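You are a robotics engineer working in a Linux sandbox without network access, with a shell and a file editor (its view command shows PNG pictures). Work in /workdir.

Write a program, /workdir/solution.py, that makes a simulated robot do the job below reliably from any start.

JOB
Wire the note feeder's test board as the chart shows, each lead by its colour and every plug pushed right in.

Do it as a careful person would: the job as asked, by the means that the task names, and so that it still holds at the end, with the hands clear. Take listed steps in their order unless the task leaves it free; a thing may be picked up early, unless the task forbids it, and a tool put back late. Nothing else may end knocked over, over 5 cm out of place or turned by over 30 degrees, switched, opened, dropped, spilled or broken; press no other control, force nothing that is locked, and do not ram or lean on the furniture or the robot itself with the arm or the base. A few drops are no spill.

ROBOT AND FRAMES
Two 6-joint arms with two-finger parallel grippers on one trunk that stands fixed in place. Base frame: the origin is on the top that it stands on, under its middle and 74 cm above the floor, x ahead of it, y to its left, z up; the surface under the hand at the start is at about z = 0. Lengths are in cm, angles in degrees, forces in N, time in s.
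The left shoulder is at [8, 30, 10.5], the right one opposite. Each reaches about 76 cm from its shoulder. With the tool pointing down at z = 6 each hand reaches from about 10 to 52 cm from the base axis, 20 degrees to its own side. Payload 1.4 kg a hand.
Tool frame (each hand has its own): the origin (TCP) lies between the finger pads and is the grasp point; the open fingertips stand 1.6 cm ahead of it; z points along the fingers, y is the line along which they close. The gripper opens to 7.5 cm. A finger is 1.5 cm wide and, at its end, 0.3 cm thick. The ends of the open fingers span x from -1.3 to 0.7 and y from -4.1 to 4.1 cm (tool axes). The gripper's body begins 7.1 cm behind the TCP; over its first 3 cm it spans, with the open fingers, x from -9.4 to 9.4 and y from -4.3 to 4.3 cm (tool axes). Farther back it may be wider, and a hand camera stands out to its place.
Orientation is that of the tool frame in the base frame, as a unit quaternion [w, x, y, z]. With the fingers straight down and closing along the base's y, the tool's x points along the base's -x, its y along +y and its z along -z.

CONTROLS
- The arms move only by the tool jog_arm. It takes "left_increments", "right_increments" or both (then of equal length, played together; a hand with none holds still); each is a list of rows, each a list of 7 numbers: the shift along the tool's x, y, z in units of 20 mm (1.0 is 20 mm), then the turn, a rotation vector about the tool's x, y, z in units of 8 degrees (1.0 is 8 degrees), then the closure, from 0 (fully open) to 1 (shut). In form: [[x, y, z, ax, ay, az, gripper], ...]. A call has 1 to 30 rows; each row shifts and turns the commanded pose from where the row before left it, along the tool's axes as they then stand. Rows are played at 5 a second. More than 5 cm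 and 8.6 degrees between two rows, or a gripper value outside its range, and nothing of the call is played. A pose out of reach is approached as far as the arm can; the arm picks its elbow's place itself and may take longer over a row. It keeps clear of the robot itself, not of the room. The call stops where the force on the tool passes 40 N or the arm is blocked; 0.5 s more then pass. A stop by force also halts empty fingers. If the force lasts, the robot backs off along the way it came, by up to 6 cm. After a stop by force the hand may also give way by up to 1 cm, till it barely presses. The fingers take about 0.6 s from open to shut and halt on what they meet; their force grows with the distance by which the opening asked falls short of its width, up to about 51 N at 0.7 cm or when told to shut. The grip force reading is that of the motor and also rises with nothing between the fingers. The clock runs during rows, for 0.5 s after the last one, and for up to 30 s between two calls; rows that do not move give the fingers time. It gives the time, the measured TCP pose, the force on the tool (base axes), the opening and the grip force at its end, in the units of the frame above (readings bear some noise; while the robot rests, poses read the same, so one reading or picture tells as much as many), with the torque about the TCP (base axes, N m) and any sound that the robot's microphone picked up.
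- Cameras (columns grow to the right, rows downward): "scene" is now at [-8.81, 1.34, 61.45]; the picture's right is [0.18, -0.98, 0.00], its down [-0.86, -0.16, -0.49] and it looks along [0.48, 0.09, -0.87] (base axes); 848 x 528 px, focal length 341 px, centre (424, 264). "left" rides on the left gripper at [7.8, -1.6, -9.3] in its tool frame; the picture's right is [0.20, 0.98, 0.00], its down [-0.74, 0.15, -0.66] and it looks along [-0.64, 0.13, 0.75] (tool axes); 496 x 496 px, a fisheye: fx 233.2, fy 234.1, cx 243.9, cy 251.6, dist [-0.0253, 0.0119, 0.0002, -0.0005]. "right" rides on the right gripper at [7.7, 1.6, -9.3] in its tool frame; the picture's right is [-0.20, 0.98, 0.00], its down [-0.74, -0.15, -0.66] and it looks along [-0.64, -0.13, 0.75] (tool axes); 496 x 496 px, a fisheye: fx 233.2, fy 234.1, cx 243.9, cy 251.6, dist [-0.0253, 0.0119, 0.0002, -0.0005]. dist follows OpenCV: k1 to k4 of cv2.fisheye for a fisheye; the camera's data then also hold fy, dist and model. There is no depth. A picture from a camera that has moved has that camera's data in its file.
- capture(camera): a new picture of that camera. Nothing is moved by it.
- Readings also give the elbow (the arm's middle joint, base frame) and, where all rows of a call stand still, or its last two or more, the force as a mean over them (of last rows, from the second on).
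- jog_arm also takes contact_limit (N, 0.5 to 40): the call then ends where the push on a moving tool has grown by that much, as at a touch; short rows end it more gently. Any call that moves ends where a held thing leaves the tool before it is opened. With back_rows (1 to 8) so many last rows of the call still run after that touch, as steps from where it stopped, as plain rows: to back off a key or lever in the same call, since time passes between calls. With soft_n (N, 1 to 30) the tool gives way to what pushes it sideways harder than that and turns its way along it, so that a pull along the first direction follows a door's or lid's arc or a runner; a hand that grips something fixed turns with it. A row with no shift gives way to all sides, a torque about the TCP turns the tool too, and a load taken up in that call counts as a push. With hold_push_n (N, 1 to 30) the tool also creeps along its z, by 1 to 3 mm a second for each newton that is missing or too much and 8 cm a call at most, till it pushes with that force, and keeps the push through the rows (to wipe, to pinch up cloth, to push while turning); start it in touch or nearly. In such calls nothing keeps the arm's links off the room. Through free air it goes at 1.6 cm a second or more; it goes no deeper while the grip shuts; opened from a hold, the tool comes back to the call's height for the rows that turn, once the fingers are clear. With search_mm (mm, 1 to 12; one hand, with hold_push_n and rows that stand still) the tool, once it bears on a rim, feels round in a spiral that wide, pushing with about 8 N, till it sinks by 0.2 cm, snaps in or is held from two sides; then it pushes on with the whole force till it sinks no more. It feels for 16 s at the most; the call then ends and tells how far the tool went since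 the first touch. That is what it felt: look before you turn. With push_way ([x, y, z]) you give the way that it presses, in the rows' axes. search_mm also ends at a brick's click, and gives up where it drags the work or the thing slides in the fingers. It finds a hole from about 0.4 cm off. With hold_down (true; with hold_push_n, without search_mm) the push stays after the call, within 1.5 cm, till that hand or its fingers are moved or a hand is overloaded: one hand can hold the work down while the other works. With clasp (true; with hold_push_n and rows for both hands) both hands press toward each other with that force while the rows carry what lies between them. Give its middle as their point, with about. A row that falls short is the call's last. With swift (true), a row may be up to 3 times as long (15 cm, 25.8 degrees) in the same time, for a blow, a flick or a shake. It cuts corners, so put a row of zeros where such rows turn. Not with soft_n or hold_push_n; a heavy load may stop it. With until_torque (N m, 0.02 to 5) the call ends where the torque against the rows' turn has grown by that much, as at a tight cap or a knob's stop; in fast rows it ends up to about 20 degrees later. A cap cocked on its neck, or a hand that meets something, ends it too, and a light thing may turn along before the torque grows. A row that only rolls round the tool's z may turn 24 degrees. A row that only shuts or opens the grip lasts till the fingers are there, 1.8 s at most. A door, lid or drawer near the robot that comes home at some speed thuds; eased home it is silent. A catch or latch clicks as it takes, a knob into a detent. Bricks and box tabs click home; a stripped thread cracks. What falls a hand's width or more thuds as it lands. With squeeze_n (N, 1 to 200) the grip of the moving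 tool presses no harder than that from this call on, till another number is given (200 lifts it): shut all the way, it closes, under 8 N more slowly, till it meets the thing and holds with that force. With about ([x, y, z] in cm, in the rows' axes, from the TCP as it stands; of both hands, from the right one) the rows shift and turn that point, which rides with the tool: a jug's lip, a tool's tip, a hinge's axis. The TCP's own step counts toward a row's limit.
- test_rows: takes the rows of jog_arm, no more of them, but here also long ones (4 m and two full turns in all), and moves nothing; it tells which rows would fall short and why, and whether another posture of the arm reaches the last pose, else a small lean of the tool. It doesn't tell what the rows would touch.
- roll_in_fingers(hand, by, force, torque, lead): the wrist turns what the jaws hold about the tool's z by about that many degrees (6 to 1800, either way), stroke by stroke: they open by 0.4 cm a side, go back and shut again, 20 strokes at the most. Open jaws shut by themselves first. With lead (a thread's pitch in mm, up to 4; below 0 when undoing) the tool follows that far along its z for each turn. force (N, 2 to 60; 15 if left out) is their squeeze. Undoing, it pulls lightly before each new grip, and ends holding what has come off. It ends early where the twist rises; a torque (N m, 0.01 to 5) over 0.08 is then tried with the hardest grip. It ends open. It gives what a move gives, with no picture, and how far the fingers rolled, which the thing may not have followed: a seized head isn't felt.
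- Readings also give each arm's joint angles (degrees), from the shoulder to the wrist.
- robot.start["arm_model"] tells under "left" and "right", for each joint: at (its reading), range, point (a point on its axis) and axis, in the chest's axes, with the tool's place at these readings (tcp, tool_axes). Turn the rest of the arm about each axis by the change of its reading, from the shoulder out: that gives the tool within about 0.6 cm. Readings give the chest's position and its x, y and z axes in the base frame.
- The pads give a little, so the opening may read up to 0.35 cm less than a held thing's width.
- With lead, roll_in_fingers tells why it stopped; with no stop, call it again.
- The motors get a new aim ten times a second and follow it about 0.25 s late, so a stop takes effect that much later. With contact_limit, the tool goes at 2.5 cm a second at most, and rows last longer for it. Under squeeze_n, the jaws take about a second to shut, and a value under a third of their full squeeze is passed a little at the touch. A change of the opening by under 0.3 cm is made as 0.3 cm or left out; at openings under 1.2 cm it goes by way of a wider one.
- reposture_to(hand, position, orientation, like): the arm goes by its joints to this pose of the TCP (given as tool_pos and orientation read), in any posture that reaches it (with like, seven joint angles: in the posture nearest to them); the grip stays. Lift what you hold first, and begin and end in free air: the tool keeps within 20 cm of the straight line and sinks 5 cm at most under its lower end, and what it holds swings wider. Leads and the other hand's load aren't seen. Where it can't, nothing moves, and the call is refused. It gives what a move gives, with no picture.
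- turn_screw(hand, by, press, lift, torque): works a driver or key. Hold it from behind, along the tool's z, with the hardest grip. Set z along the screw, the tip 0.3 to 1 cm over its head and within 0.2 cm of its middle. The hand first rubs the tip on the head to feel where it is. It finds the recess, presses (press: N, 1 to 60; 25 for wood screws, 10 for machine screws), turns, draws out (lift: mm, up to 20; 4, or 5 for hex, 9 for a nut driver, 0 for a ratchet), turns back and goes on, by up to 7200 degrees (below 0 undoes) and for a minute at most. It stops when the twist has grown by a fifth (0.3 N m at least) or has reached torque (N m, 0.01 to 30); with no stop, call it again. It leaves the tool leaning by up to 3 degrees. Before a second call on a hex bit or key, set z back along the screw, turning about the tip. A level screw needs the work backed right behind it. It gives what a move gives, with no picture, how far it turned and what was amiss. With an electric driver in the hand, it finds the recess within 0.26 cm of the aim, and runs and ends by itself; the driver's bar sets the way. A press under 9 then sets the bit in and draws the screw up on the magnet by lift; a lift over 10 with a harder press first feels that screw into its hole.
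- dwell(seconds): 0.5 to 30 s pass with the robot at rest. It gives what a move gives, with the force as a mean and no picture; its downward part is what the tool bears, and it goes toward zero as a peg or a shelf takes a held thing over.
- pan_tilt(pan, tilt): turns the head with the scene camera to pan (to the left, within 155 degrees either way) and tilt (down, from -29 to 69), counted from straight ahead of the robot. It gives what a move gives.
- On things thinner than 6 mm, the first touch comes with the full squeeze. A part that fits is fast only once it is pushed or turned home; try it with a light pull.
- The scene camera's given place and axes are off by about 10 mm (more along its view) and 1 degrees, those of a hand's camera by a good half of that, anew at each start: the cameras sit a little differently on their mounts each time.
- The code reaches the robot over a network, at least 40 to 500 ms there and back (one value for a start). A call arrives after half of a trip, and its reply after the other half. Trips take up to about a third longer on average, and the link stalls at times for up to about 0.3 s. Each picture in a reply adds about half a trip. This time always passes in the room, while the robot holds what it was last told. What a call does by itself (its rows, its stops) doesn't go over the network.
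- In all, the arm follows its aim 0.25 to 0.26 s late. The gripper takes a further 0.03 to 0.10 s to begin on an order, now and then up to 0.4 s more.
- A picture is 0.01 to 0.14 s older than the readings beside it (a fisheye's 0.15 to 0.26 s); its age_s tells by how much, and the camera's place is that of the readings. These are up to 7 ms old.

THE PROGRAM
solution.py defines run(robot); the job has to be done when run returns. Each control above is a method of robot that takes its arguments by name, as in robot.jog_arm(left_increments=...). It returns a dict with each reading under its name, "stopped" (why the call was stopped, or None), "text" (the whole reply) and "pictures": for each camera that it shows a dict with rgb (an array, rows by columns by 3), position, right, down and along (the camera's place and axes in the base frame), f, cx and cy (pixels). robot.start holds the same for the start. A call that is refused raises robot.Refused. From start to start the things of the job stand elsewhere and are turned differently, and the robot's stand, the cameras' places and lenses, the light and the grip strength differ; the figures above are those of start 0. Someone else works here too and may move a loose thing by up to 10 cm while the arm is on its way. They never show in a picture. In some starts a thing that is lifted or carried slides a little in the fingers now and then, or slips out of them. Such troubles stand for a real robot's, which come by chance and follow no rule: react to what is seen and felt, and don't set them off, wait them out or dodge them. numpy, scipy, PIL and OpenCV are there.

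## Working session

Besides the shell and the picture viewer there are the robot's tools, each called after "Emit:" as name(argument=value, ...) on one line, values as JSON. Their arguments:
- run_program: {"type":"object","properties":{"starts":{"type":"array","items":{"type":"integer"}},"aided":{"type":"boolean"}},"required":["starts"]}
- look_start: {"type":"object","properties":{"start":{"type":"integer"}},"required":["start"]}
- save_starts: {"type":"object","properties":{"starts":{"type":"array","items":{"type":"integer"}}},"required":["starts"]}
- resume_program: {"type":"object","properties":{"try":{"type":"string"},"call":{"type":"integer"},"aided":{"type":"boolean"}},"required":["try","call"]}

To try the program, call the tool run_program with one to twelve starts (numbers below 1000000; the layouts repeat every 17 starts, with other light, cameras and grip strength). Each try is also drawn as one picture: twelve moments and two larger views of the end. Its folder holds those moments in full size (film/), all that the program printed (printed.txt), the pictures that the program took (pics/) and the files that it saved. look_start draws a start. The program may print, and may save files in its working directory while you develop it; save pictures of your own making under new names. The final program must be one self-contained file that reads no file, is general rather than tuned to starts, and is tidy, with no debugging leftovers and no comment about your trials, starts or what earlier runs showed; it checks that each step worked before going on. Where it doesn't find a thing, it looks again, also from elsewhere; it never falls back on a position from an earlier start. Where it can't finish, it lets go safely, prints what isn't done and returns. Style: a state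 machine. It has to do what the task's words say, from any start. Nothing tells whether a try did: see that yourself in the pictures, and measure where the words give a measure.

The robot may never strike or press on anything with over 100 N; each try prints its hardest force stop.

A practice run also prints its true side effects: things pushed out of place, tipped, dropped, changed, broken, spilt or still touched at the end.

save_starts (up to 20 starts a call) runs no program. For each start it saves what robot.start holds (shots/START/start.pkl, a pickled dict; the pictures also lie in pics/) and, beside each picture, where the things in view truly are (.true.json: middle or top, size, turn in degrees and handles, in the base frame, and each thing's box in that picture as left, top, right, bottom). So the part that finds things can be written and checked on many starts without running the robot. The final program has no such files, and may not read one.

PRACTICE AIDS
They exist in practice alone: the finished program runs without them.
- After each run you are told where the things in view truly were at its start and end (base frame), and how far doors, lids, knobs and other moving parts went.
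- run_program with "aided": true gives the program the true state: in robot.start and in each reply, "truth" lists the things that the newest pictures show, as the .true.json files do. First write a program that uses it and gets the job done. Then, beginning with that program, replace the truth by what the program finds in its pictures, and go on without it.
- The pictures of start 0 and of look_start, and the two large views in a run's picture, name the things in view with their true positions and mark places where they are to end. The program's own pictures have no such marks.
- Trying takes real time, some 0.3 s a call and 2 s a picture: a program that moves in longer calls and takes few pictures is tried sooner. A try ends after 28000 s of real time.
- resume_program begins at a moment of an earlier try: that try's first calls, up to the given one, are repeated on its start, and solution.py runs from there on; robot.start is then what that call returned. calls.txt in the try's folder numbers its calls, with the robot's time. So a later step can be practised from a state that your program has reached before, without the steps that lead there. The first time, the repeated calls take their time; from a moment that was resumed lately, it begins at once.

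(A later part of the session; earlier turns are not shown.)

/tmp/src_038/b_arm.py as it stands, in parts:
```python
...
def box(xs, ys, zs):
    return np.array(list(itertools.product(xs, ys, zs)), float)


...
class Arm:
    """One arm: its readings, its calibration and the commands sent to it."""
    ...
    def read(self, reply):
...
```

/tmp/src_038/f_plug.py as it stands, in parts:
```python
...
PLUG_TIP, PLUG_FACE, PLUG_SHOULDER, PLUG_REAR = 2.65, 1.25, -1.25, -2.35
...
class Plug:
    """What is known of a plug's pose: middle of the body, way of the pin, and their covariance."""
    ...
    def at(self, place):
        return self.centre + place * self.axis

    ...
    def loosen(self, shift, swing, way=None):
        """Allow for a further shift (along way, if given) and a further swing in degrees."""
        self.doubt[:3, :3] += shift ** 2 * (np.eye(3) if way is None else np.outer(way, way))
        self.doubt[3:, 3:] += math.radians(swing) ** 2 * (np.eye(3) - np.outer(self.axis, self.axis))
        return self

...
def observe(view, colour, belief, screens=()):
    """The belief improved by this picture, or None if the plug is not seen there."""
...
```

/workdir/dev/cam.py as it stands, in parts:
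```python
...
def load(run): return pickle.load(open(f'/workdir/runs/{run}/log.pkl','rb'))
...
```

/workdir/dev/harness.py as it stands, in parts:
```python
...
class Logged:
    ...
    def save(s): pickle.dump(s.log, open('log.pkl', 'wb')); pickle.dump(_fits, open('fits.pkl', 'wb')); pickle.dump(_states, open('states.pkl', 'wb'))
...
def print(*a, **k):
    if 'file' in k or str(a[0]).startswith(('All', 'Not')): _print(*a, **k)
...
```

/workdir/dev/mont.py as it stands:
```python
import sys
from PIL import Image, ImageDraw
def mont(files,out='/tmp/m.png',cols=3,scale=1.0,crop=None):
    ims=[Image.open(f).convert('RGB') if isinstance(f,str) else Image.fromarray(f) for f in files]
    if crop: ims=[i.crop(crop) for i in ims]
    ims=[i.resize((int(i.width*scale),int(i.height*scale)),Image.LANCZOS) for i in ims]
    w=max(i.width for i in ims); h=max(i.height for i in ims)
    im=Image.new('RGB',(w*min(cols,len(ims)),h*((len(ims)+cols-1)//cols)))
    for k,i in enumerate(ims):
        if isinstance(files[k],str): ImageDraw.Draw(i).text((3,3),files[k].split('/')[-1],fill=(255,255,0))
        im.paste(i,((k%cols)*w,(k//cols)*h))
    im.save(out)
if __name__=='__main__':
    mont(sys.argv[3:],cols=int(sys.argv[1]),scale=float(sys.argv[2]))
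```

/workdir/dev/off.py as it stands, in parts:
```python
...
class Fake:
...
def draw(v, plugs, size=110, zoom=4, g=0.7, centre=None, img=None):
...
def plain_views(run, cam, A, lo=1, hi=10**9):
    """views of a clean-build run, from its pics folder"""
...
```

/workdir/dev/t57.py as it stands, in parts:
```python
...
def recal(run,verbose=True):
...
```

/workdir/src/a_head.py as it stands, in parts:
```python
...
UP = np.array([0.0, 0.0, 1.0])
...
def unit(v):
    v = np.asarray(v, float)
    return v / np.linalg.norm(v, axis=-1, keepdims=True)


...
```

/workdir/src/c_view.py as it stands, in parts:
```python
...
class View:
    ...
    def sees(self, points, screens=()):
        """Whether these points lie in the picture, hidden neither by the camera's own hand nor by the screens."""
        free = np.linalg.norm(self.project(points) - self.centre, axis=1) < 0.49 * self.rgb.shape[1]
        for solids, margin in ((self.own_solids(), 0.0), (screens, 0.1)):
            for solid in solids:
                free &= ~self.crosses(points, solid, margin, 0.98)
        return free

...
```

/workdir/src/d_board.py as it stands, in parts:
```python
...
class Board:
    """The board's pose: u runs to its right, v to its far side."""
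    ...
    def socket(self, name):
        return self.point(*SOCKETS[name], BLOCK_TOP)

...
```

```bash
cd /workdir; cat src/e_room.py src/f_plug.py
```

```text
# -------------------------------------------------------------------------- room and travel

# What stands on the board, as (u, v, half size along u, half size along v, top).
FIXTURES = ([(0, 0, *BOARD_HALF, BOARD_TOP), (-8.3, 7.7, 3, 2.2, 5), (7.8, 7.7, 4, 2.2, 6.1),
             (-8.3, -7.5, 2, 1.8, 5), (8, -7.5, 2, 2, 5)]
            + [(u, v, *BLOCK_HALF, BLOCK_TOP) for u, v in BLOCKS])
FIXTURE_COLOURS = [("blue", "black"), ("yellow", "black"), ("red", "black"), ("black",)]
SEATED_TOP = 8.4
CORD_TOP = 12.0                                   # a cord rises straight from its plug up to here ...
ARCH_TOP, ARCH_SWAY, ARCH_BULGE = 19.0, 7.5, 2.5  # ... and with both plugs in it arches so high, aside and beyond them
LEASH = 21.0                                      # how far a cord may span between the bends at its two plugs


class Room:
    """What the hands have to keep clear of, and ways for them to travel."""

    def __init__(self, board, chart, arms):
        self.board, self.chart, self.arms = board, chart, arms
        self.posts = [(np.zeros(2), 6.0, 70.0)] + [(arm.base[:2], 7.0, 21.0) for arm in arms]
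        self.seated = {}                          # socket name: colour of the plug in it
        self.leash = None                         # where the held plug's cord is anchored, if it is

    def fixed_clearance(self, points):
        """Distance from each point to the chart, the walls and the robot's posts."""
        u, v, z = np.moveaxis(self.chart.local(points), -1, 0)
        gaps = [np.maximum(np.maximum(abs(u) - 22, 0.9 * (0.45 * z - v) - 1.5), z - 28), 17 - v, points[..., 1] - WALL]
        gaps += [np.maximum(np.linalg.norm(points[..., :2] - axis, axis=-1) - radius, z - top)
                 for axis, radius, top in self.posts]
        return np.min(gaps, 0)

    def clearance(self, points, cords=False, but=None):
        """Distance from each point to the nearest obstacle, but for the plug in one socket; with cords, those too."""
        size = (2, 2, CORD_TOP) if cords else (0.6, 0.6, SEATED_TOP)
        plugs = [(*SOCKETS[name], *size) for name in self.seated if name != but]
        u, v, z = np.moveaxis(self.board.local(points), -1, 0)
        gaps = [np.maximum(np.maximum(abs(u - bu) - du, abs(v - bv) - dv), z - top)
                for bu, bv, du, dv, top in FIXTURES + plugs]
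        return np.min([z, self.fixed_clearance(points), *gaps], 0)

    def anchor(self, colour):
        """Where the cord of this colour rises from a seated plug, if it does."""
        sockets = [self.board.socket(name) for name, tint in self.seated.items() if tint == colour]
        return at_height(sockets[0], SEATED_TOP) if sockets else None

    def lookalikes(self, colour):
        """The fixtures and seated plugs that have this colour too, as solids."""
        boxes = [fixture for fixture, tints in zip(FIXTURES[1:], FIXTURE_COLOURS) if colour in tints]
        boxes += [(*SOCKETS[name], 0.7, 0.7, SEATED_TOP) for name, tint in self.seated.items() if tint == colour]
        return [self.board.centre + box((u - du, u + du), (v - dv, v + dv), (BOARD_TOP, top)) @ self.board.axes.T
                for u, v, du, dv, top in boxes]

    def resting_place(self, eye, sight):
        """Where a plug seen along this line lies on the table, the board or a block; None if it is in their sides."""
        line = eye + np.outer((eye[2] - np.array([BLOCK_TOP, BOARD_TOP, 0]) - PLUG_RADIUS) / -sight[2], sight)
        level = 0 if self.board.beyond_blocks(line[0]) < 0 else 1 if self.board.beyond(line[1]) < 0 else 2
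        return line[level] if self.clearance(np.linspace(eye, line[level], 40)).min() > 0.1 else None

    def may_lie_at(self, point, colour):
        """Whether a loose plug of this colour can be at this point."""
        anchor = self.anchor(colour)
        return (min(math.dist(point[:2], axis) for axis, _, _ in self.posts) > 11
                and (anchor is None or 2.5 < math.dist(point[:2], anchor[:2]) < CORD_LENGTH + 2))

    def rest_on_ground(self, plug):
        """Take in that a plug whose front is seen about as low as it can lie does lie there."""
        place, radius = (PLUG_TIP, 0.15) if plug.axis[2] < -0.3 else (PLUG_FACE, PLUG_RADIUS)
        lowest = radius + (BOARD_TOP if self.board.beyond(plug.at(place)) < 0 else 0.0)
        return plug.learn(place, UP, lowest * UP, 0.1) if plug.at(place)[2] < lowest + 0.4 else plug

    def rings(self, view, board):
        """The empty sockets that this view shows about where they would be with this pose of the board."""
        return find_rings(view, board, RING_REACH, [name for name in SOCKETS if name not in self.seated])

    def follow_board(self, view):
        """Whether this view shows that the board has been moved; if so, its new pose is taken over.

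        A part of the board can match in the wrong place, so the sockets have to bear the new pose out.
        """
        board = self.board
        seen, score = locate_board(view, board.centre, 13, board.yaw + np.arange(-30, 31, 1.5))
        _, unmoved = locate_board(view, board.centre, 0.6, board.yaw + np.arange(-1, 2))
        note("    board", score, unmoved, seen and board.local(seen.centre))  #D
        if score > max(0.25, 1.05 * unmoved):
            rings = self.rings(view, seen)
            gain = len(rings) - len(self.rings(view, board))
            if gain > 0 or gain == 0 and score > max(0.35, 2 * unmoved):
                self.board = seen.fitted(view, rings)
                note("    moved", gain, board.local(self.board.centre))  #D
        return self.board is not board

    def cord_slack(self, arm, q, grasp):
        """By how much the cord of a plug in this grasp is neither taut nor wound round the fingers at q.

        From a plug that is held from behind, the cord leaves between the fingers on the side away from the camera.
        """
        if self.leash is None or grasp is None:
            return np.full(q.shape[:-1], math.inf)
        p, R = arm.pose(q)
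        anchor = np.einsum("...i,...ij->...j", self.leash - p, R) - grasp.rear
        chord = anchor + 2 * R[..., 2, :] + 3 * grasp.axis
        bend = np.arccos(-unit(chord) @ grasp.axis)
        span = np.linalg.norm(chord, axis=-1) + 1.5 * (bend - np.sin(bend))
        unwound = 0.45 * np.abs(anchor[..., 1]) - anchor @ np.cross((0, 1, 0), grasp.axis) - 0.5
        return np.minimum(LEASH - span, unwound if grasp.axis[2] > 0.7 else math.inf)

    def gap(self, arm, q, other_hand=None):
        """Distance of the hand from all else at q; other_hand is a search tree of that one's outline."""
        points = arm.outline(q)
        gaps = self.clearance(points, cords=True)
        if other_hand is not None:
            gaps = np.minimum(gaps, other_hand.query(points, distance_upper_bound=9)[0])
        return gaps.min(-1)

    def headroom(self, points):
        """Distance from each point to the spaces in which the cords of finished leads arch."""
        local, gaps = self.board.local(points), [np.full(points.shape[:-1], math.inf)]
        for colour in COLOURS:
            ends = np.array([SOCKETS[name] for name, tint in self.seated.items() if tint == colour])
            if len(ends) == 2:
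                span = np.abs(ends[0] - ends[1])
                half = np.r_[np.maximum(span / 2 + ARCH_BULGE, ARCH_SWAY - span), ARCH_TOP]
                gaps.append((np.abs(local - np.r_[ends.mean(0), 0]) - half).max(-1))
        return np.min(gaps, 0)

    def route(self, arm, goal, gap, headroom):
        """Joint vectors by way of which the arm gets to goal with a slack cord and so much room, or None.

        Near an end that has less room, less is asked; the arches count only if both ends are out of them.
        """
        other_hand = cKDTree(next(other for other in self.arms if other is not arm).outline())

        def leeway(q):
            return np.stack([self.gap(arm, q, other_hand), self.cord_slack(arm, q, arm.load),
                             self.headroom(arm.outline(q)).min(-1)], -1)

        ends = [(end, leeway(end)) for end in (arm.q, goal)]
        least = gap, 0.0, headroom if all(there[2] > -1.5 for _, there in ends) else -math.inf

        def free(q):
            wanted = np.min([np.abs(q - end).max(1, keepdims=True) / 0.1 + there for end, there in ends], 0)
            return (leeway(q) > np.minimum(wanted, least) - 0.3).all(1)

        def passable(a, b):
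            return free(np.linspace(a, b, 3 + int(np.abs(b - a).max() / 0.05))).all()

        if passable(arm.q, goal):
            return []
        trees = [[[arm.q]], [[goal]]]             # the ways known from either end
        for spread in np.linspace(0.08, 0.45, 12):
            stops = RANDOM.normal(arm.q + RANDOM.uniform(0, 1, (400, 1)) * (goal - arm.q), spread)
            for stop in stops[(arm.chain.margin(stops) > 3) & free(stops)][:60]:
                ways = [min(tree, key=lambda way: math.dist(way[-1], stop) + 0.15 * len(way)) for tree in trees]
                joined = [passable(way[-1], stop) for way in ways]
                if all(joined):
                    path = [*ways[0], stop, *ways[1][::-1]]
                    for i in range(len(path) - 2, 0, -1):
                        if passable(path[i - 1], path[i + 1]):
                            del path[i]
                    return path[1:-1]
                for tree, way in itertools.compress(zip(trees, ways), joined):
                    tree.append([*way, stop])
        return None

    def travel(self, arm, goal, **options):
        for gap, headroom in ((2.5, 1.0), (1.8, -2.0), (1.2, -math.inf)):
            via = self.route(arm, goal, gap, headroom)
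            if via is not None:
                return arm.go(goal, via, **options)
        raise Setback(f"no free way for the {arm.name} arm")

    def viewpoints(self, arm, target, near, far, steepest=1.0):
        """Joint vectors that give the hand camera a free view of target, and the lines of sight."""
        low, high = np.radians([(-40, -40, 36, -40, 35, -112), (40, 75, 150, 84, 145, 112)])
        postures, sights = np.empty((0, 6)), np.empty((0, 3))
        for _ in range(5):
            q = RANDOM.uniform(low, high, (50000, 6))
            q[:, 0] += math.radians(yaw_of(target - arm.base)) * arm.chain.axes[0, 2]
            p, R = arm.camera_pose(q)
            sight, distance = unit(target - p), np.linalg.norm(target - p, axis=1)
            local = np.einsum("ni,nij->nj", sight, R)
            good = (near < distance) & (distance < far) & (local[:, 1] < -0.25) & (local[:, 2] > cosd(42))
            good &= (-steepest < sight[:, 2]) & (sight[:, 2] < -0.55)
            q, sight = q[good][:400], sight[good][:400]
            good = (self.gap(arm, q) > 2.5) & (self.headroom(arm.outline(q)).min(-1) > 0) & (arm.chain.margin(q) > 3)
            postures, sights = np.vstack([postures, q[good]]), np.vstack([sights, sight[good]])
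            if len(postures) > 20:
                break
        return postures, sights


# ------------------------------------------------------------------------------------- plugs

# Along a plug's axis, counted from the middle of its body toward the pin.
PLUG_TIP, PLUG_FACE, PLUG_SHOULDER, PLUG_REAR = 2.65, 1.25, -1.25, -2.35
PLUG_RADIUS = 0.6
CORD_LENGTH = 28.5

# Points of the outline: place on the axis, radius, angle from the side toward the pin's end,
# and whether the body's colour ends there.
HALF_OUTLINE = ([(place, PLUG_RADIUS, 0, 1) for place in np.linspace(-1.05, 1.05, 7)]
                + [(-1.55, 0.41, 0, 1), (-1.85, 0.36, 0, 1), (-2.15, 0.31, 0, 1), (-2.6, 0.18, 0, 1)]
                + [(PLUG_FACE, PLUG_RADIUS - 0.02, angle, 1) for angle in (30, 42, 54, 66)]
                + [(PLUG_SHOULDER, PLUG_RADIUS - 0.02, -28, 1)]
                + [(1.75, 0.2, 0, 0), (1.95, 0.2, 0, 0), (2.15, 0.2, 0, 0), (2.35, 0.17, 0, 0), (2.55, 0.13, 0, 0),
                   (PLUG_TIP, 0.1, 75, 0)])
OUTLINE = np.vstack([np.array(HALF_OUTLINE) * (1, 1, -1, 1) + (0, 0, 180, 0), HALF_OUTLINE])


class Plug:
    """What is known of a plug's pose: middle of the body, way of the pin, and their covariance."""

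    def __init__(self, centre, axis, shift=0.0, swing=0.0):
        self.centre, self.axis, self.doubt = np.array(centre, float), unit(axis), np.zeros((6, 6))
        self.quality = 0.0                        # how plainly its last picture showed it
        self.loosen(shift, swing)

    def at(self, place):
        return self.centre + place * self.axis

    @property
    def tip(self):
        return self.at(PLUG_TIP)

    @property
    def rear(self):
        return self.at(PLUG_REAR)

    def loosen(self, shift, swing, way=None):
        """Allow for a further shift (along way, if given) and a further swing in degrees."""
        self.doubt[:3, :3] += shift ** 2 * (np.eye(3) if way is None else np.outer(way, way))
        self.doubt[3:, 3:] += math.radians(swing) ** 2 * (np.eye(3) - np.outer(self.axis, self.axis))
        return self

    def out_of(self, p, R):
        """This pose, given in the frame p, R, as seen from outside it."""
        plug, both = Plug(p + R @ self.centre, R @ self.axis), np.kron(np.eye(2), R)
        plug.doubt = both @ self.doubt @ both.T
        return plug

    def into(self, p, R):
        return self.out_of(-R.T @ p, R.T)

    def copy(self):
        return self.out_of(np.zeros(3), np.eye(3))

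    def learn(self, place, way, point, error):
        """Take in that this place of the axis lies level with point, measured along way."""
        row = np.r_[way, place * way]
        gain = self.doubt @ row / (row @ self.doubt @ row + error ** 2)
        change = gain * (way @ (point - self.at(place)))
        self.centre, self.axis = self.centre + change[:3], unit(self.axis + change[3:])
        self.doubt = self.doubt - np.outer(gain, row @ self.doubt)
        return self

    def between_pads(self):
        """Take in that the body lies midway between the pads of the tool in whose frame it is given."""
        for place in (-1, 1):
            self.learn(place, np.array([0.0, 1, 0]), np.zeros(3), 0.05)
        return self

    def square_to(self, way):
        """Take in that the axis is square to this way, within a degree or so."""
        return self.learn(100.0, way, self.centre, 2.0)


def holding(grasp, centre, axis, closing, back=0.0):
    """The tool pose so far back from holding a plug as grasp at this centre and axis, the pads closing that way."""
    R = frame(axis, closing) @ frame(grasp.axis, np.array([0.0, 1, 0])).T
    return centre - R @ grasp.centre - back * R[:, 2], R


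def outline(view, poses):
    """For each pose (centre and axis) the points of its outline in this view, and the outward way at each."""
    centres, axes = poses[:, None, :3], unit(poses[:, None, 3:])
    sight = unit(centres - view.p)
    across = unit(np.cross(axes, sight))
    along, rim, end_on = np.cross(sight, across), np.cross(axes, across), (axes * sight).sum(-1, keepdims=True)
    place, radius, angle, _ = OUTLINE.T[..., None]
    cos, sin = np.cos(np.radians(angle)), np.sin(np.radians(angle))
    points = centres + place * axes + radius * (cos * across + sin * np.sign(end_on) * rim)
    return points, unit(cos * (np.abs(end_on) + 0.15) * across + sin * along)


def exposed(view, pose, screens):
    """Which points of the outline neither the plug's own body nor a hand nor these solids hide."""
    points = outline(view, pose[None])[0][0]
    plug = Plug(pose[:3], pose[3:])
    sides = [unit(np.cross(plug.axis, plug.centre - view.p))]
    sides.append(np.cross(plug.axis, sides[0]))
    body = np.array([plug.at(place) + PLUG_RADIUS * (cosd(angle) * sides[0] + sind(angle) * sides[1])
                     for place in (PLUG_FACE, PLUG_SHOULDER) for angle in range(0, 360, 30)])
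    thin = OUTLINE[:, 1] < 0.5
    inner = points + 0.2 * (plug.at(OUTLINE[:, :1]) - points)
    return view.sees(inner, screens) & ~(thin & view.crosses(points, body, 0.05, 1.1))


def outline_fit(view, colour, poses):
    """For each pose and each point of its outline: the colour inside and outside, and the edge's strength."""
    points, ways = outline(view, poses)
    pixels = view.project(points)
    outward = unit(view.project(points + 0.05 * ways) - pixels)

    def read(image, *offsets):
        where = np.float32([pixels + offset * outward for offset in offsets])
        return np.mean([cv2.remap(image, w[..., 0], w[..., 1], cv2.INTER_LINEAR) for w in where], 0)

    hue, coloured = view.hue(colour), OUTLINE[:, 3]
    where = np.float32(2 * pixels + 0.5)
    xx, xy, yy = np.moveaxis(cv2.remap(view.edges(), where[..., 0], where[..., 1], cv2.INTER_LINEAR), -1, 0)
    x, y = outward[..., 0], outward[..., 1]
    return coloured * read(hue, -1.2, -3.0), coloured * read(hue, 1.6, 3.2), xx * x * x + 2 * xy * x * y + yy * y * y


def outline_scores(view, colour, poses, seen):
    inside, outside, edge = outline_fit(view, colour, poses)
    return (inside - outside + 0.8 * edge) @ seen / len(OUTLINE)


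def observe(view, colour, belief, screens=()):
    """The belief improved by this picture, or None if the plug is not seen there."""
    random = np.random.default_rng(0)
    start = np.r_[belief.centre, belief.axis]
    prior = belief.copy().loosen(0.08, 3).doubt + 1e-6 * np.eye(6)
    mean, spread, penalty = start, 1.5 * prior, np.linalg.inv(prior) / 120
    for count in [1500] + [300] * 9:
        seen = exposed(view, mean, screens)
        poses = random.multivariate_normal(mean, spread, count, method="eigh")
        scores = outline_scores(view, colour, poses, seen) - ((poses - start) @ penalty * (poses - start)).sum(1)
        best = poses[np.argsort(scores)[-30:]]
        mean, spread = best[-15:].mean(0), 0.75 * np.cov(best.T) + 0.25 * spread * (count < 1000)
    (inside,), (outside,), (edge,) = outline_fit(view, colour, mean[None])
    fit, belief, body = Plug(mean[:3], mean[3:]), belief.copy(), seen * OUTLINE[:, 3]
    filled, framed, sharp = (share @ body / max(body.sum(), 8) for share in (inside, inside - outside, edge))
    note("    observe", view.tag, colour, np.array([filled, framed, sharp]), int(seen.sum()), fit.centre - belief.centre, np.degrees(np.cross(belief.axis, fit.axis)))  #D
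    keep_fit(view, belief, fit, screens, colour, seen)  #D
    if filled * sharp < 0.1:
        return None
    weights = seen * edge * (inside - outside + 0.5)
    for place, way, weight in zip(OUTLINE[:, 0], outline(view, mean[None])[1][0], weights):
        if weight > 0.1:
            belief.learn(place, way, fit.at(place), 0.08 / math.sqrt(weight))
    belief.quality = framed * sharp * min(1.0, seen.sum() / 30)
    return belief


def likeness(view, colour, poses):
    """How much each pose looks like a loose plug: its outline, a filled body, a cord behind and a bright pin ahead."""
    def along(image, first, last):
        places = np.linspace(first, last, 6)[:, None]
        return view.sample(image, poses[:, None, :3] + places * poses[:, None, 3:]).mean(1)

    hue, level = view.hue(colour), view.logs()[0]
    gleam = ramp(along(level, 1.7, 2.5) - along(level, -1.1, 1.1), 0.0, 0.6)
    end_on = np.abs((unit(poses[:, :3] - view.p) * poses[:, 3:]).sum(1))
    return (outline_scores(view, colour, poses, np.ones(len(OUTLINE))) + 0.5 * along(hue, -1.1, 1.1) + 0.15 * gleam
            + 0.2 * along(hue, -2.4, -3.6) - 0.35 * along(hue, 2.7, 4.0) - ramp(end_on, 0.65, 1.0))


def spot_plugs(view, colour, room):
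    """The loose plugs of this colour that lie in view, the plainest first."""
    screens = room.lookalikes(colour)
    hue = view.hue(colour) * view.clear() * (1 - view.hidden(screens))
    thick = cv2.GaussianBlur(hue, (0, 0), 2.5) - 0.7 * cv2.GaussianBlur(hue, (0, 0), 10)
    rows, columns = np.nonzero((thick > 0.3) & (thick == ndimage.maximum_filter(thick, 13)))
    guesses = []
    for i in np.argsort(-thick[rows, columns])[:40]:
        sight = view.ray((columns[i], rows[i]))
        centre = room.resting_place(view.p, sight) if sight[2] < -0.6 else None
        if centre is not None and room.may_lie_at(centre, colour):
            slopes = [(0, 0), (-30, 0.9)] if room.board.beyond(centre) < 6 else [(0, 0)]
            poses = np.array([[*(centre + rise * sight / sight[2] + shift * axis), *axis]
                              for pitch, rise in slopes for yaw in range(0, 360, 10)
                              for axis in [heading(yaw, pitch)] for shift in np.arange(-0.8, 0.9, 0.2)])
            scores = likeness(view, colour, poses) + 0.15 * poses[:, 5]
            guesses.append((scores.max(), poses[scores.argmax()]))
    found = []
    for _, pose in sorted(guesses, key=lambda guess: -guess[0])[:6]:
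        if all(math.dist(pose[:3], other.centre) > 1.0 for other in found):
            guess = Plug(pose[:3], pose[3:], 0.3, 14).loosen(0.5, 0, unit(pose[:3] - view.p))
            guess.learn(PLUG_FACE, UP, guess.at(PLUG_FACE), 0.1).learn(PLUG_REAR, UP, guess.rear, 0.5)
            plug = observe(view, colour, guess, screens)
            if plug and all(math.dist(plug.centre, other.centre) > 1.0 for other in found):
                plug.quality = likeness(view, colour, np.r_[plug.centre, plug.axis][None])[0]
                keep_cand(view, colour, plug, screens)  #D
                found.append(plug)
    return sorted((plug for plug in found if plug.quality > 1.2), key=lambda plug: -plug.quality)
```

```bash
cd /workdir; cat dev/off.py dev/t57.py dev/build.sh; ls runs/038_start403; cat runs/038_start403/printed.txt; wc -l runs/038_start403/calls.txt
```

```text
"""offline helpers: load sources and logs"""
import glob, pickle, os, sys, json
from PIL import Image, ImageDraw
for _f in sorted(glob.glob('/workdir/src/[a-z]_*.py')): exec(compile(open(_f).read(), _f, 'exec'))
from mont import mont
def note(*a): pass
def keep_fit(*a): pass
def keep_cand(*a): pass
np.set_printoptions(suppress=True, linewidth=170, precision=2)
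def truth(r, name): return [t for t in r.get('truth', []) if name in t['name']]
def loadlog(run):
    d = glob.glob(f'/workdir/runs/{run}')[0]
    log = pickle.load(open(d + '/log.pkl', 'rb'))
    files = {c: sorted(glob.glob(f'{d}/pics/*_{c}.png'), key=lambda f: int(os.path.basename(f).split('_')[0])) for c in ('left', 'right', 'scene')}
    for c in files:
        P = [r['pictures'][c] for n, kw, r in log if c in r.get('pictures', {})]
        assert len(P) <= len(files[c]), (c, len(P), len(files[c]))
        for p, f in zip(P, files[c][len(files[c]) - len(P):]):
            if 'rgb' not in p: p['rgb'] = cv2.imread(f)[..., ::-1].copy()
    return log
class Fake:
    def __init__(s, start): s.start = start
def replay(run):
    log = loadlog(run); rob = Fake(log[0][2]); A = {h: Arm(rob, h) for h in ('left', 'right')}; V = []
    for i, (n, kw, r) in enumerate(log):
        if 'left_tool_pos' in r:
            for a in A.values(): a.read(r)
        if n == 'capture':
            c = kw['camera']; v = View(r['pictures'][c], A.get(c)); v.cam = c; v.truth = r.get('truth', []); v.call = i; v.raw = r['pictures'][c]; V.append(v)
    return A, V, log
def show(a, g=0.8): return ((np.asarray(a) / 255.) ** g * 255).astype(np.uint8)
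def draw(v, plugs, size=110, zoom=4, g=0.7, centre=None, img=None):
    c = v.project(plugs[0].centre if centre is None else centre).round().astype(int); h = size // 2
    src = show(v.rgb, g) if img is None else np.repeat(np.uint8(img * 255)[..., None], 3, 2)
    pad = cv2.copyMakeBorder(src, 300, 300, 300, 300, cv2.BORDER_CONSTANT); c = np.clip(c, -200, 700)
    im = cv2.resize(pad[c[1] + 300 - h:c[1] + 300 + h, c[0] + 300 - h:c[0] + 300 + h], None, fx=zoom, fy=zoom, interpolation=cv2.INTER_CUBIC)
    for P, col in zip(plugs, [(0, 255, 0), (255, 0, 255), (0, 255, 255), (255, 255, 255)] * 3):
        pts = outline(v, np.r_[P.centre, P.axis][None])[0][0]; ok = getattr(P, 'seen', np.ones(len(pts), bool))
        for x, o in zip((v.project(pts) - c + h + 0.5) * zoom - 0.5, ok): cv2.circle(im, tuple(x.round().astype(int)), 1, col if o else (90, 90, 255), -1)
    return np.ascontiguousarray(np.rot90(im, 2))
import zlib
def states(run):
    d = glob.glob(f'/workdir/runs/{run}')[0]; return pickle.load(open(d + '/states.pkl', 'rb'))
def posed(run):
    """views of a state-machine run with that run's last calibration"""
    A, V, log = replay(run); S = states(run); name, plain = pickle.loads(S[max(S)]); j = plain[1]
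    for h in A: A[h].errors = j[h][1]['errors']
    b = j['room'][1]['board'][1]; B = Board(*b['centre'][:2], b['yaw'])
    for v in V:
        v.tag = v.call
        if v.arm: v.update(); v.cache.pop('clear', None)
    t = truth(log[0][2], 'board'); TB = Board(*t[0]['centre'][:2], t[0]['yaw']) if t else None
    return A, V, log, B, TB
def alive(x):
    if isinstance(x, tuple) and x and isinstance(x[0], str) and x[0].startswith('$'):
        if x[0] in ('$robot', '$method'): return x
        o = object.__new__(globals()[x[0][1:]]); vars(o).update({k: alive(v) for k, v in x[1].items()}); return o
    if isinstance(x, dict): return {k: alive(v) for k, v in x.items()}
    if isinstance(x, (list, tuple)): return type(x)(alive(v) for v in x)
    return x
def job_at(S, call):
    k = max(k for k in S if k <= call); name, plain = pickle.loads(S[k]); return name, alive(plain)
def restrict(j): pass
def plain_views(run, cam, A, lo=1, hi=10**9):
    """views of a clean-build run, from its pics folder"""
    out = []
    for f in sorted(glob.glob(f'/workdir/runs/{run}/pics/*_{cam}.png'), key=lambda f: int(os.path.basename(f).split('_')[0])):
        n = int(os.path.basename(f).split('_')[0])
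        if lo <= n <= hi:
            p = json.load(open(f[:-3] + 'json')); p['rgb'] = cv2.imread(f)[..., ::-1].copy(); p['tag'] = n; arm = A.get(cam)
            if arm:
                raw = View(p); tool = raw.R @ arm.mount[1].T; e = arm.errors; arm.errors = 0 * e
                q = arm.solve(raw.p - tool @ arm.mount[0], tool, margin=-90); arm.errors = e
                if q is not None: arm.reading = arm.q = q
            v = View(p, arm); v.call = n; v.cam = cam; out.append(v)
    return out
exec(open('/workdir/dev/off.py').read())
import time
def note(*a): print(*[np.round(x,2) if not isinstance(x,str) else x for x in a])
def recal(run,verbose=True):
    s=run.split('start')[1]
    st=pickle.load(open(f'/workdir/shots/{s}/start.pkl','rb')); rob=Fake(st); A={h:Arm(rob,h) for h in('left','right')}
    T=json.load(open(f'/workdir/shots/{s}/pics/000_scene.true.json'))['things']; b=[t for t in T if 'board' in t['name']][0]; TB=Board(*b['centre'][:2],b['yaw'])
    sv=plain_views(run,'scene',{},1,30)[-1]
    B,_=locate_board(sv,np.array([32.0,15,0]),45,range(-180,0,3))
    for h,n in(('left',14),('right',12)):
        A[h].width=4.0; V=plain_views(run,h,A,1,90)[:n]; t=time.time()
        B=fit_arm(A[h],V,B,h=='left'); print(h,round(time.time()-t,1),'s',TB.local(B.centre),B.yaw-TB.yaw)
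    return A,B,TB
if __name__=='__main__':
    for run in sys.argv[1:]: recal(run)
#!/bin/bash
# build.sh clean : the program alone;  build.sh [python lines...] : with the development harness
cd /workdir
if [ "$1" = clean ]; then cat src/[a-z]_*.py | grep -v '#D$' > solution.py; else cat src/[a-z]_*.py dev/harness.py > solution.py; for l in "$@"; do echo "$l" >> solution.py; done; fi
python3 -c "import ast;ast.parse(open('/workdir/solution.py').read())"
calls.txt
film
film.png
pics
printed.txt
solution.py
All eight plugs are in.
845 runs/038_start403/calls.txt
```

```bash
cd /workdir; cat > dev/t58.py <<'E'
exec(open('/workdir/dev/t57.py').read().split("if __name__")[0])
run=sys.argv[1]
A,B,TB=recal(run)
def note(*a): pass
pickle.dump(({h:A[h].errors for h in A},(*B.centre[:2],B.yaw)),open(f'/tmp/cal_{run}.pkl','wb'))
A['left'].width=2.4
V=plain_views(run,'left',A,60)
W={'BATTERY +':'red','SWITCH IN':'red','SWITCH OUT':'yellow','BUTTON IN':'yellow','BUTTON OUT':'blue','MOTOR +':'blue','BATTERY -':'black','MOTOR -':'black'}
for v in V:
    out=[]
    for s in sys.argv[2:]:
        hole=B.socket(s); sight=hole-v.p
        if not v.sees(hole[None]+UP)[0] or np.linalg.norm(sight)>36: continue
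        block = hole + box((-1, 1), (-1, 1), (-2, -0.15))
        belief = Plug(hole + (PLUG_FACE + 0.3) * UP, -UP, 0.06, 1).loosen(0.4, 0, UP)
        plug = observe(v, W[s], belief, [block])
        if plug: out.append((s, 'dist %.1f'%np.linalg.norm(sight), 'dz %.2f'%unit(sight)[2], np.round(plug.at(PLUG_FACE)-hole,2), round(plug.quality,2)))
    if out: print(v.call, out)
E
python3 dev/t58.py 038_start403 'BATTERY +' 2>&1 | tail -80; head -30 runs/038_start403/calls.txt; ls runs/038_start403/pics | tail -5
```

```text
  pass left 13 78 0.77
  pass left 13 86 0.78
  pass left 14 89 0.8
  pass left 14 89 0.79
  pass left 14 89 0.79
  calibrated left 14 89 0.97 [ 0.95 -0.24 -0.79 -0.43 -0.19  0.17  0.    0.22  0.06  1.94 -1.28  0.56  0.   -0.   -0.01  0.21 -0.57 -0.   -0.06  0.21  0.39  0.42  0.21]
left 10.9 s [ 0.55 -1.01  0.  ] -0.12122045714147589
  pass right 12 83 0.54
  pass right 12 94 0.53
  pass right 12 93 0.54
  pass right 12 94 0.53
  pass right 12 94 0.53
  calibrated right 12 94 0.82 [-0.76 -0.23 -0.02 -0.51  0.18  0.49 -0.27 -0.16  0.28 -1.64 -1.11  3.06 -1.42 -0.78  0.1  -0.13 -0.61 -0.01 -0.05 -0.08 -0.29  0.12 -0.13]
right 8.5 s [ 0.55 -1.01  0.  ] -0.12122045714147589
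154 [('BATTERY +', 'dist 21.0', 'dz -0.59', array([ 0.04, -0.01, -0.01]), np.float64(0.11))]
573 [('BATTERY +', 'dist 18.1', 'dz -0.71', array([ 0.01,  0.01, -0.  ]), np.float64(0.24))]
575 [('BATTERY +', 'dist 14.9', 'dz -0.56', array([-0.02, -0.03, -0.12]), np.float64(0.12))]
600 [('BATTERY +', 'dist 18.7', 'dz -0.60', array([0.04, 0.12, 0.05]), np.float64(0.42))]
603 [('BATTERY +', 'dist 31.1', 'dz -0.62', array([ 0.13,  0.07, -0.  ]), np.float64(0.5))]
605 [('BATTERY +', 'dist 29.6', 'dz -0.67', array([0.01, 0.  , 0.16]), np.float64(0.52))]
652 [('BATTERY +', 'dist 22.5', 'dz -0.54', array([-0.02, -0.04,  0.12]), np.float64(0.37))]
680 [('BATTERY +', 'dist 23.3', 'dz -0.49', array([0.04, 0.13, 0.1 ]), np.float64(0.36))]
747 [('BATTERY +', 'dist 30.1', 'dz -0.45', array([-0.12,  0.09,  0.05]), np.float64(0.53))]
749 [('BATTERY +', 'dist 27.9', 'dz -0.33', array([-0.09,  0.07, -0.09]), np.float64(0.52))]
785 [('BATTERY +', 'dist 30.2', 'dz -0.38', array([-0.07,  0.06,  0.02]), np.float64(0.54))]
836 [('BATTERY +', 'dist 34.0', 'dz -0.37', array([-0.11,  0.11,  0.02]), np.float64(0.52))]
838 [('BATTERY +', 'dist 32.0', 'dz -0.28', array([-0.04,  0.04, -0.08]), np.float64(0.47))]
864 [('BATTERY +', 'dist 34.9', 'dz -0.32', array([-0.05,  0.05,  0.08]), np.float64(0.52))]
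868 [('BATTERY +', 'dist 34.8', 'dz -0.64', array([-0.03,  0.05, -0.16]), np.float64(0.25))]
871 [('BATTERY +', 'dist 35.1', 'dz -0.65', array([-0.  , -0.01, -0.14]), np.float64(0.22))]
874 [('BATTERY +', 'dist 35.1', 'dz -0.65', array([-0.02,  0.02, -0.09]), np.float64(0.22))]
877 [('BATTERY +', 'dist 35.2', 'dz -0.65', array([-0.01,  0.  , -0.1 ]), np.float64(0.22))]
880 [('BATTERY +', 'dist 31.7', 'dz -0.48', array([-0.02, -0.08,  0.04]), np.float64(0.23))]
884 [('BATTERY +', 'dist 32.7', 'dz -0.70', array([-0.01,  0.  , -0.07]), np.float64(0.38))]
887 [('BATTERY +', 'dist 32.7', 'dz -0.70', array([-0.05,  0.05, -0.1 ]), np.float64(0.38))]
894 [('BATTERY +', 'dist 28.7', 'dz -0.79', array([-0.04,  0.12,  0.11]), np.float64(0.6))]
896 [('BATTERY +', 'dist 30.8', 'dz -0.70', array([-0.04,  0.03, -0.13]), np.float64(0.56))]
899 [('BATTERY +', 'dist 31.7', 'dz -0.72', array([ 0.01, -0.03, -0.15]), np.float64(0.53))]
1 3.4 s jog_arm
2 4.8 s jog_arm
3 6.1 s pan_tilt
4 6.2 s capture
5 10.5 s jog_arm
6 10.5 s capture
7 13.0 s jog_arm
8 13.0 s capture
9 15.8 s jog_arm
10 15.9 s capture
11 19.5 s jog_arm
12 19.6 s capture
13 22.4 s jog_arm
14 22.5 s capture
15 24.9 s jog_arm
16 25.0 s capture
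17 27.8 s jog_arm
18 27.9 s capture
19 31.3 s jog_arm
20 31.3 s capture
21 34.1 s jog_arm
22 34.2 s capture
23 37.0 s jog_arm
24 37.1 s capture
25 40.5 s jog_arm
26 40.6 s capture
27 43.8 s jog_arm
28 43.9 s capture
29 46.3 s jog_arm
30 46.4 s capture
894_left.png
896_left.json
896_left.png
899_left.json
899_left.png
```

```bash
cd /workdir; ls runs/038_start403/film; tail -50 runs/038_start403/calls.txt | tr '\n' ';'; python3 dev/t58.py 038_start403 'BATTERY +' 'SWITCH IN' 2>&1 | tail -32
```

```text
00_0s.png
01_31s.png
02_88s.png
03_141s.png
04_224s.png
05_316s.png
06_487s.png
07_666s.png
08_824s.png
09_963s.png
10_1192s.png
11_1381s.png
796 1319.3 s jog_arm;797 1320.7 s jog_arm;798 1322.1 s jog_arm;799 1323.4 s jog_arm;800 1328.0 s jog_arm;801 1329.4 s jog_arm;802 1330.8 s jog_arm;803 1331.5 s jog_arm;804 1331.6 s capture;805 1334.0 s jog_arm;806 1334.8 s jog_arm;807 1337.9 s jog_arm;808 1337.9 s capture;809 1338.9 s jog_arm;810 1339.7 s jog_arm;811 1339.7 s capture;812 1340.8 s jog_arm;813 1341.6 s jog_arm;814 1341.6 s capture;815 1342.6 s jog_arm;816 1343.4 s jog_arm;817 1343.5 s capture;818 1345.1 s jog_arm;819 1349.7 s jog_arm;820 1349.8 s capture;821 1351.2 s jog_arm;822 1351.9 s jog_arm;823 1355.8 s jog_arm;824 1355.9 s capture;825 1356.9 s jog_arm;826 1357.7 s jog_arm;827 1357.8 s capture;828 1358.8 s jog_arm;829 1361.6 s jog_arm;830 1361.7 s capture;831 1362.6 s jog_arm;832 1363.4 s jog_arm;833 1367.2 s jog_arm;834 1367.3 s capture;835 1371.9 s jog_arm;836 1372.0 s capture;837 1373.0 s jog_arm;838 1373.8 s jog_arm;839 1373.8 s capture;840 1374.9 s jog_arm;841 1375.7 s jog_arm;842 1376.4 s jog_arm;843 1377.2 s jog_arm;844 1378.4 s jog_arm;845 1380.9 s jog_arm;  pass right 12 83 0.54
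  pass right 12 94 0.53
  pass right 12 93 0.54
  pass right 12 94 0.53
  pass right 12 94 0.53
  calibrated right 12 94 0.82 [-0.76 -0.23 -0.02 -0.51  0.18  0.49 -0.27 -0.16  0.28 -1.64 -1.11  3.06 -1.42 -0.78  0.1  -0.13 -0.61 -0.01 -0.05 -0.08 -0.29  0.12 -0.13]
right 8.9 s [ 0.55 -1.01  0.  ] -0.12122045714147589
154 [('BATTERY +', 'dist 21.0', 'dz -0.59', array([ 0.04, -0.01, -0.01]), np.float64(0.11))]
573 [('BATTERY +', 'dist 18.1', 'dz -0.71', array([ 0.01,  0.01, -0.  ]), np.float64(0.24))]
575 [('BATTERY +', 'dist 14.9', 'dz -0.56', array([-0.02, -0.03, -0.12]), np.float64(0.12))]
600 [('BATTERY +', 'dist 18.7', 'dz -0.60', array([0.04, 0.12, 0.05]), np.float64(0.42))]
603 [('BATTERY +', 'dist 31.1', 'dz -0.62', array([ 0.13,  0.07, -0.  ]), np.float64(0.5))]
605 [('BATTERY +', 'dist 29.6', 'dz -0.67', array([0.01, 0.  , 0.16]), np.float64(0.52))]
652 [('BATTERY +', 'dist 22.5', 'dz -0.54', array([-0.02, -0.04,  0.12]), np.float64(0.37))]
654 [('SWITCH IN', 'dist 14.8', 'dz -0.58', array([-0.01, -0.02, -0.04]), np.float64(-0.03))]
680 [('BATTERY +', 'dist 23.3', 'dz -0.49', array([0.04, 0.13, 0.1 ]), np.float64(0.36)), ('SWITCH IN', 'dist 18.4', 'dz -0.62', array([0.04, 0.1 , 0.14]), np.float64(0.6))]
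747 [('BATTERY +', 'dist 30.1', 'dz -0.45', array([-0.12,  0.09,  0.05]), np.float64(0.53)), ('SWITCH IN', 'dist 28.2', 'dz -0.48', array([-0.14,  0.06,  0.1 ]), np.float64(0.39))]
749 [('BATTERY +', 'dist 27.9', 'dz -0.33', array([-0.09,  0.07, -0.09]), np.float64(0.52))]
785 [('BATTERY +', 'dist 30.2', 'dz -0.38', array([-0.07,  0.06,  0.02]), np.float64(0.54)), ('SWITCH IN', 'dist 27.8', 'dz -0.41', array([-0.08,  0.04,  0.06]), np.float64(0.57))]
836 [('BATTERY +', 'dist 34.0', 'dz -0.37', array([-0.11,  0.11,  0.02]), np.float64(0.52)), ('SWITCH IN', 'dist 31.2', 'dz -0.41', array([-0.12,  0.08,  0.01]), np.float64(0.55))]
838 [('BATTERY +', 'dist 32.0', 'dz -0.28', array([-0.04,  0.04, -0.08]), np.float64(0.47)), ('SWITCH IN', 'dist 29.1', 'dz -0.31', array([-0.06,  0.04, -0.07]), np.float64(0.58))]
864 [('BATTERY +', 'dist 34.9', 'dz -0.32', array([-0.05,  0.05,  0.08]), np.float64(0.52)), ('SWITCH IN', 'dist 31.9', 'dz -0.36', array([-0.06,  0.04,  0.09]), np.float64(0.55))]
868 [('BATTERY +', 'dist 34.8', 'dz -0.64', array([-0.03,  0.05, -0.16]), np.float64(0.25))]
871 [('BATTERY +', 'dist 35.1', 'dz -0.65', array([-0.  , -0.01, -0.14]), np.float64(0.22))]
874 [('BATTERY +', 'dist 35.1', 'dz -0.65', array([-0.02,  0.02, -0.09]), np.float64(0.22))]
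877 [('BATTERY +', 'dist 35.2', 'dz -0.65', array([-0.01,  0.  , -0.1 ]), np.float64(0.22))]
880 [('BATTERY +', 'dist 31.7', 'dz -0.48', array([-0.02, -0.08,  0.04]), np.float64(0.23)), ('SWITCH IN', 'dist 26.6', 'dz -0.57', array([0.  , 0.02, 0.11]), np.float64(0.52))]
884 [('BATTERY +', 'dist 32.7', 'dz -0.70', array([-0.01,  0.  , -0.07]), np.float64(0.38)), ('SWITCH IN', 'dist 30.2', 'dz -0.75', array([-0.05,  0.04, -0.04]), np.float64(0.48))]
887 [('BATTERY +', 'dist 32.7', 'dz -0.70', array([-0.05,  0.05, -0.1 ]), np.float64(0.38)), ('SWITCH IN', 'dist 30.2', 'dz -0.76', array([-0.09,  0.07, -0.05]), np.float64(0.47))]
894 [('BATTERY +', 'dist 28.7', 'dz -0.79', array([-0.04,  0.12,  0.11]), np.float64(0.6)), ('SWITCH IN', 'dist 25.7', 'dz -0.88', array([-0.04,  0.08,  0.18]), np.float64(0.49))]
896 [('BATTERY +', 'dist 30.8', 'dz -0.70', array([-0.04,  0.03, -0.13]), np.float64(0.56)), ('SWITCH IN', 'dist 28.7', 'dz -0.75', array([-0.08,  0.04, -0.09]), np.float64(0.46))]
899 [('BATTERY +', 'dist 31.7', 'dz -0.72', array([ 0.01, -0.03, -0.15]), np.float64(0.53)), ('SWITCH IN', 'dist 29.8', 'dz -0.77', array([-0.03,  0.01, -0.12]), np.float64(0.45))]
```

View /workdir/runs/038_start403/film.png

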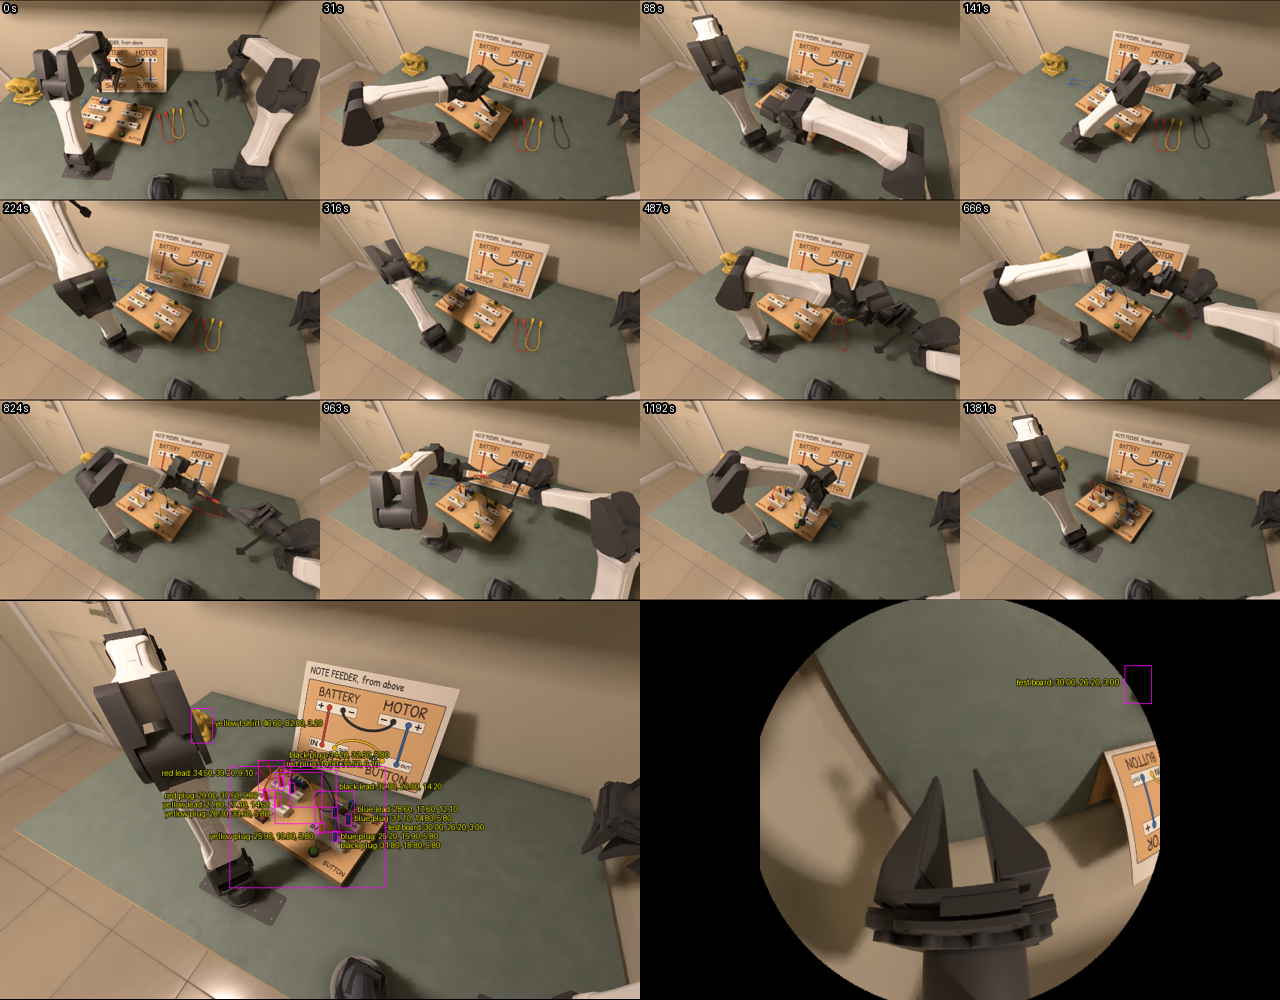

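```bash
cd /workdir; cat > dev/t59.py <<'E'
exec(open('/workdir/dev/off.py').read())
run=sys.argv[1]; s=run.split('start')[1]
st=pickle.load(open(f'/workdir/shots/{s}/start.pkl','rb')); rob=Fake(st); A={h:Arm(rob,h) for h in('left','right')}
E,b=pickle.load(open(f'/tmp/cal_{run}.pkl','rb')); B=Board(*b)
for h in A: A[h].errors=E[h]
A['left'].width=2.4
W={'BATTERY +':'red','SWITCH IN':'red','SWITCH OUT':'yellow','BUTTON IN':'yellow','BUTTON OUT':'blue','MOTOR +':'blue','BATTERY -':'black','MOTOR -':'black'}
ims=[]
for item in sys.argv[2:]:
    n,s=item.split(':'); n=int(n)
    v=plain_views(run,'left',A,n,n)[0]
    hole=B.socket(s)
    block = hole + box((-1, 1), (-1, 1), (-2, -0.15))
    belief = Plug(hole + (PLUG_FACE + 0.3) * UP, -UP, 0.06, 1).loosen(0.4, 0, UP)
    plug = observe(v, W[s], belief, [block])
    ims.append(draw(v,[],size=64,zoom=5,centre=hole+UP)); ims.append(draw(v,[plug or belief],size=64,zoom=5,centre=hole+UP))
    print(n,s,plug and plug.at(PLUG_FACE)-hole)
rows=[np.hstack(ims[i:i+4]+[0*ims[0]]*(4-len(ims[i:i+4]))) for i in range(0,len(ims),4)]
Image.fromarray(np.vstack(rows)).save('/tmp/m.png')
E
python3 dev/t59.py 038_start403 '600:BATTERY +' '680:SWITCH IN' '680:BATTERY +' '652:BATTERY +' '894:BATTERY +' '899:BATTERY +'; ls runs/038_start403/pics | awk -F_ '$1>=565 && $1<=605' | grep png | tr '\n' ' '
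```

```text
600 BATTERY + [0.04 0.12 0.05]
680 SWITCH IN [0.04 0.1  0.14]
680 BATTERY + [0.04 0.13 0.1 ]
652 BATTERY + [-0.02 -0.04  0.12]
894 BATTERY + [-0.04  0.12  0.11]
899 BATTERY + [ 0.01 -0.03 -0.15]
573_left.png 575_left.png 600_left.png 603_left.png 605_left.png 
```

View /tmp/m.png

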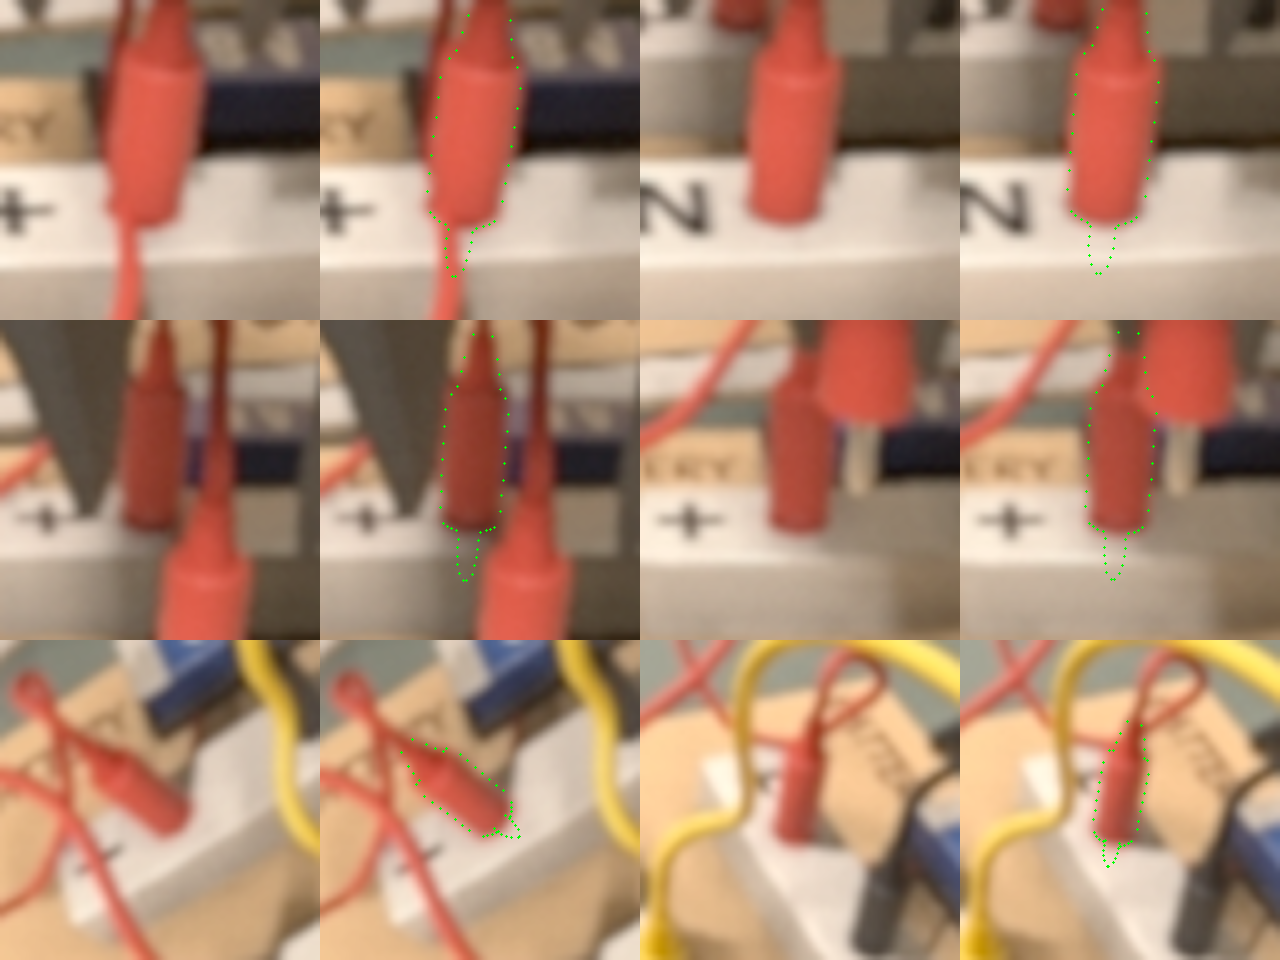

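```bash
cd /workdir; cat > solution.py <<'E'
def run(robot):
    def tell(tag, r):
        for t in r.get('truth', []):
            if 'red' in t['name']: print(tag, t)
    tell('start', robot.start)
    tell('left', robot.capture(camera='left'))
    tell('scene', robot.capture(camera='scene'))
E
```

```text
(no output)
```

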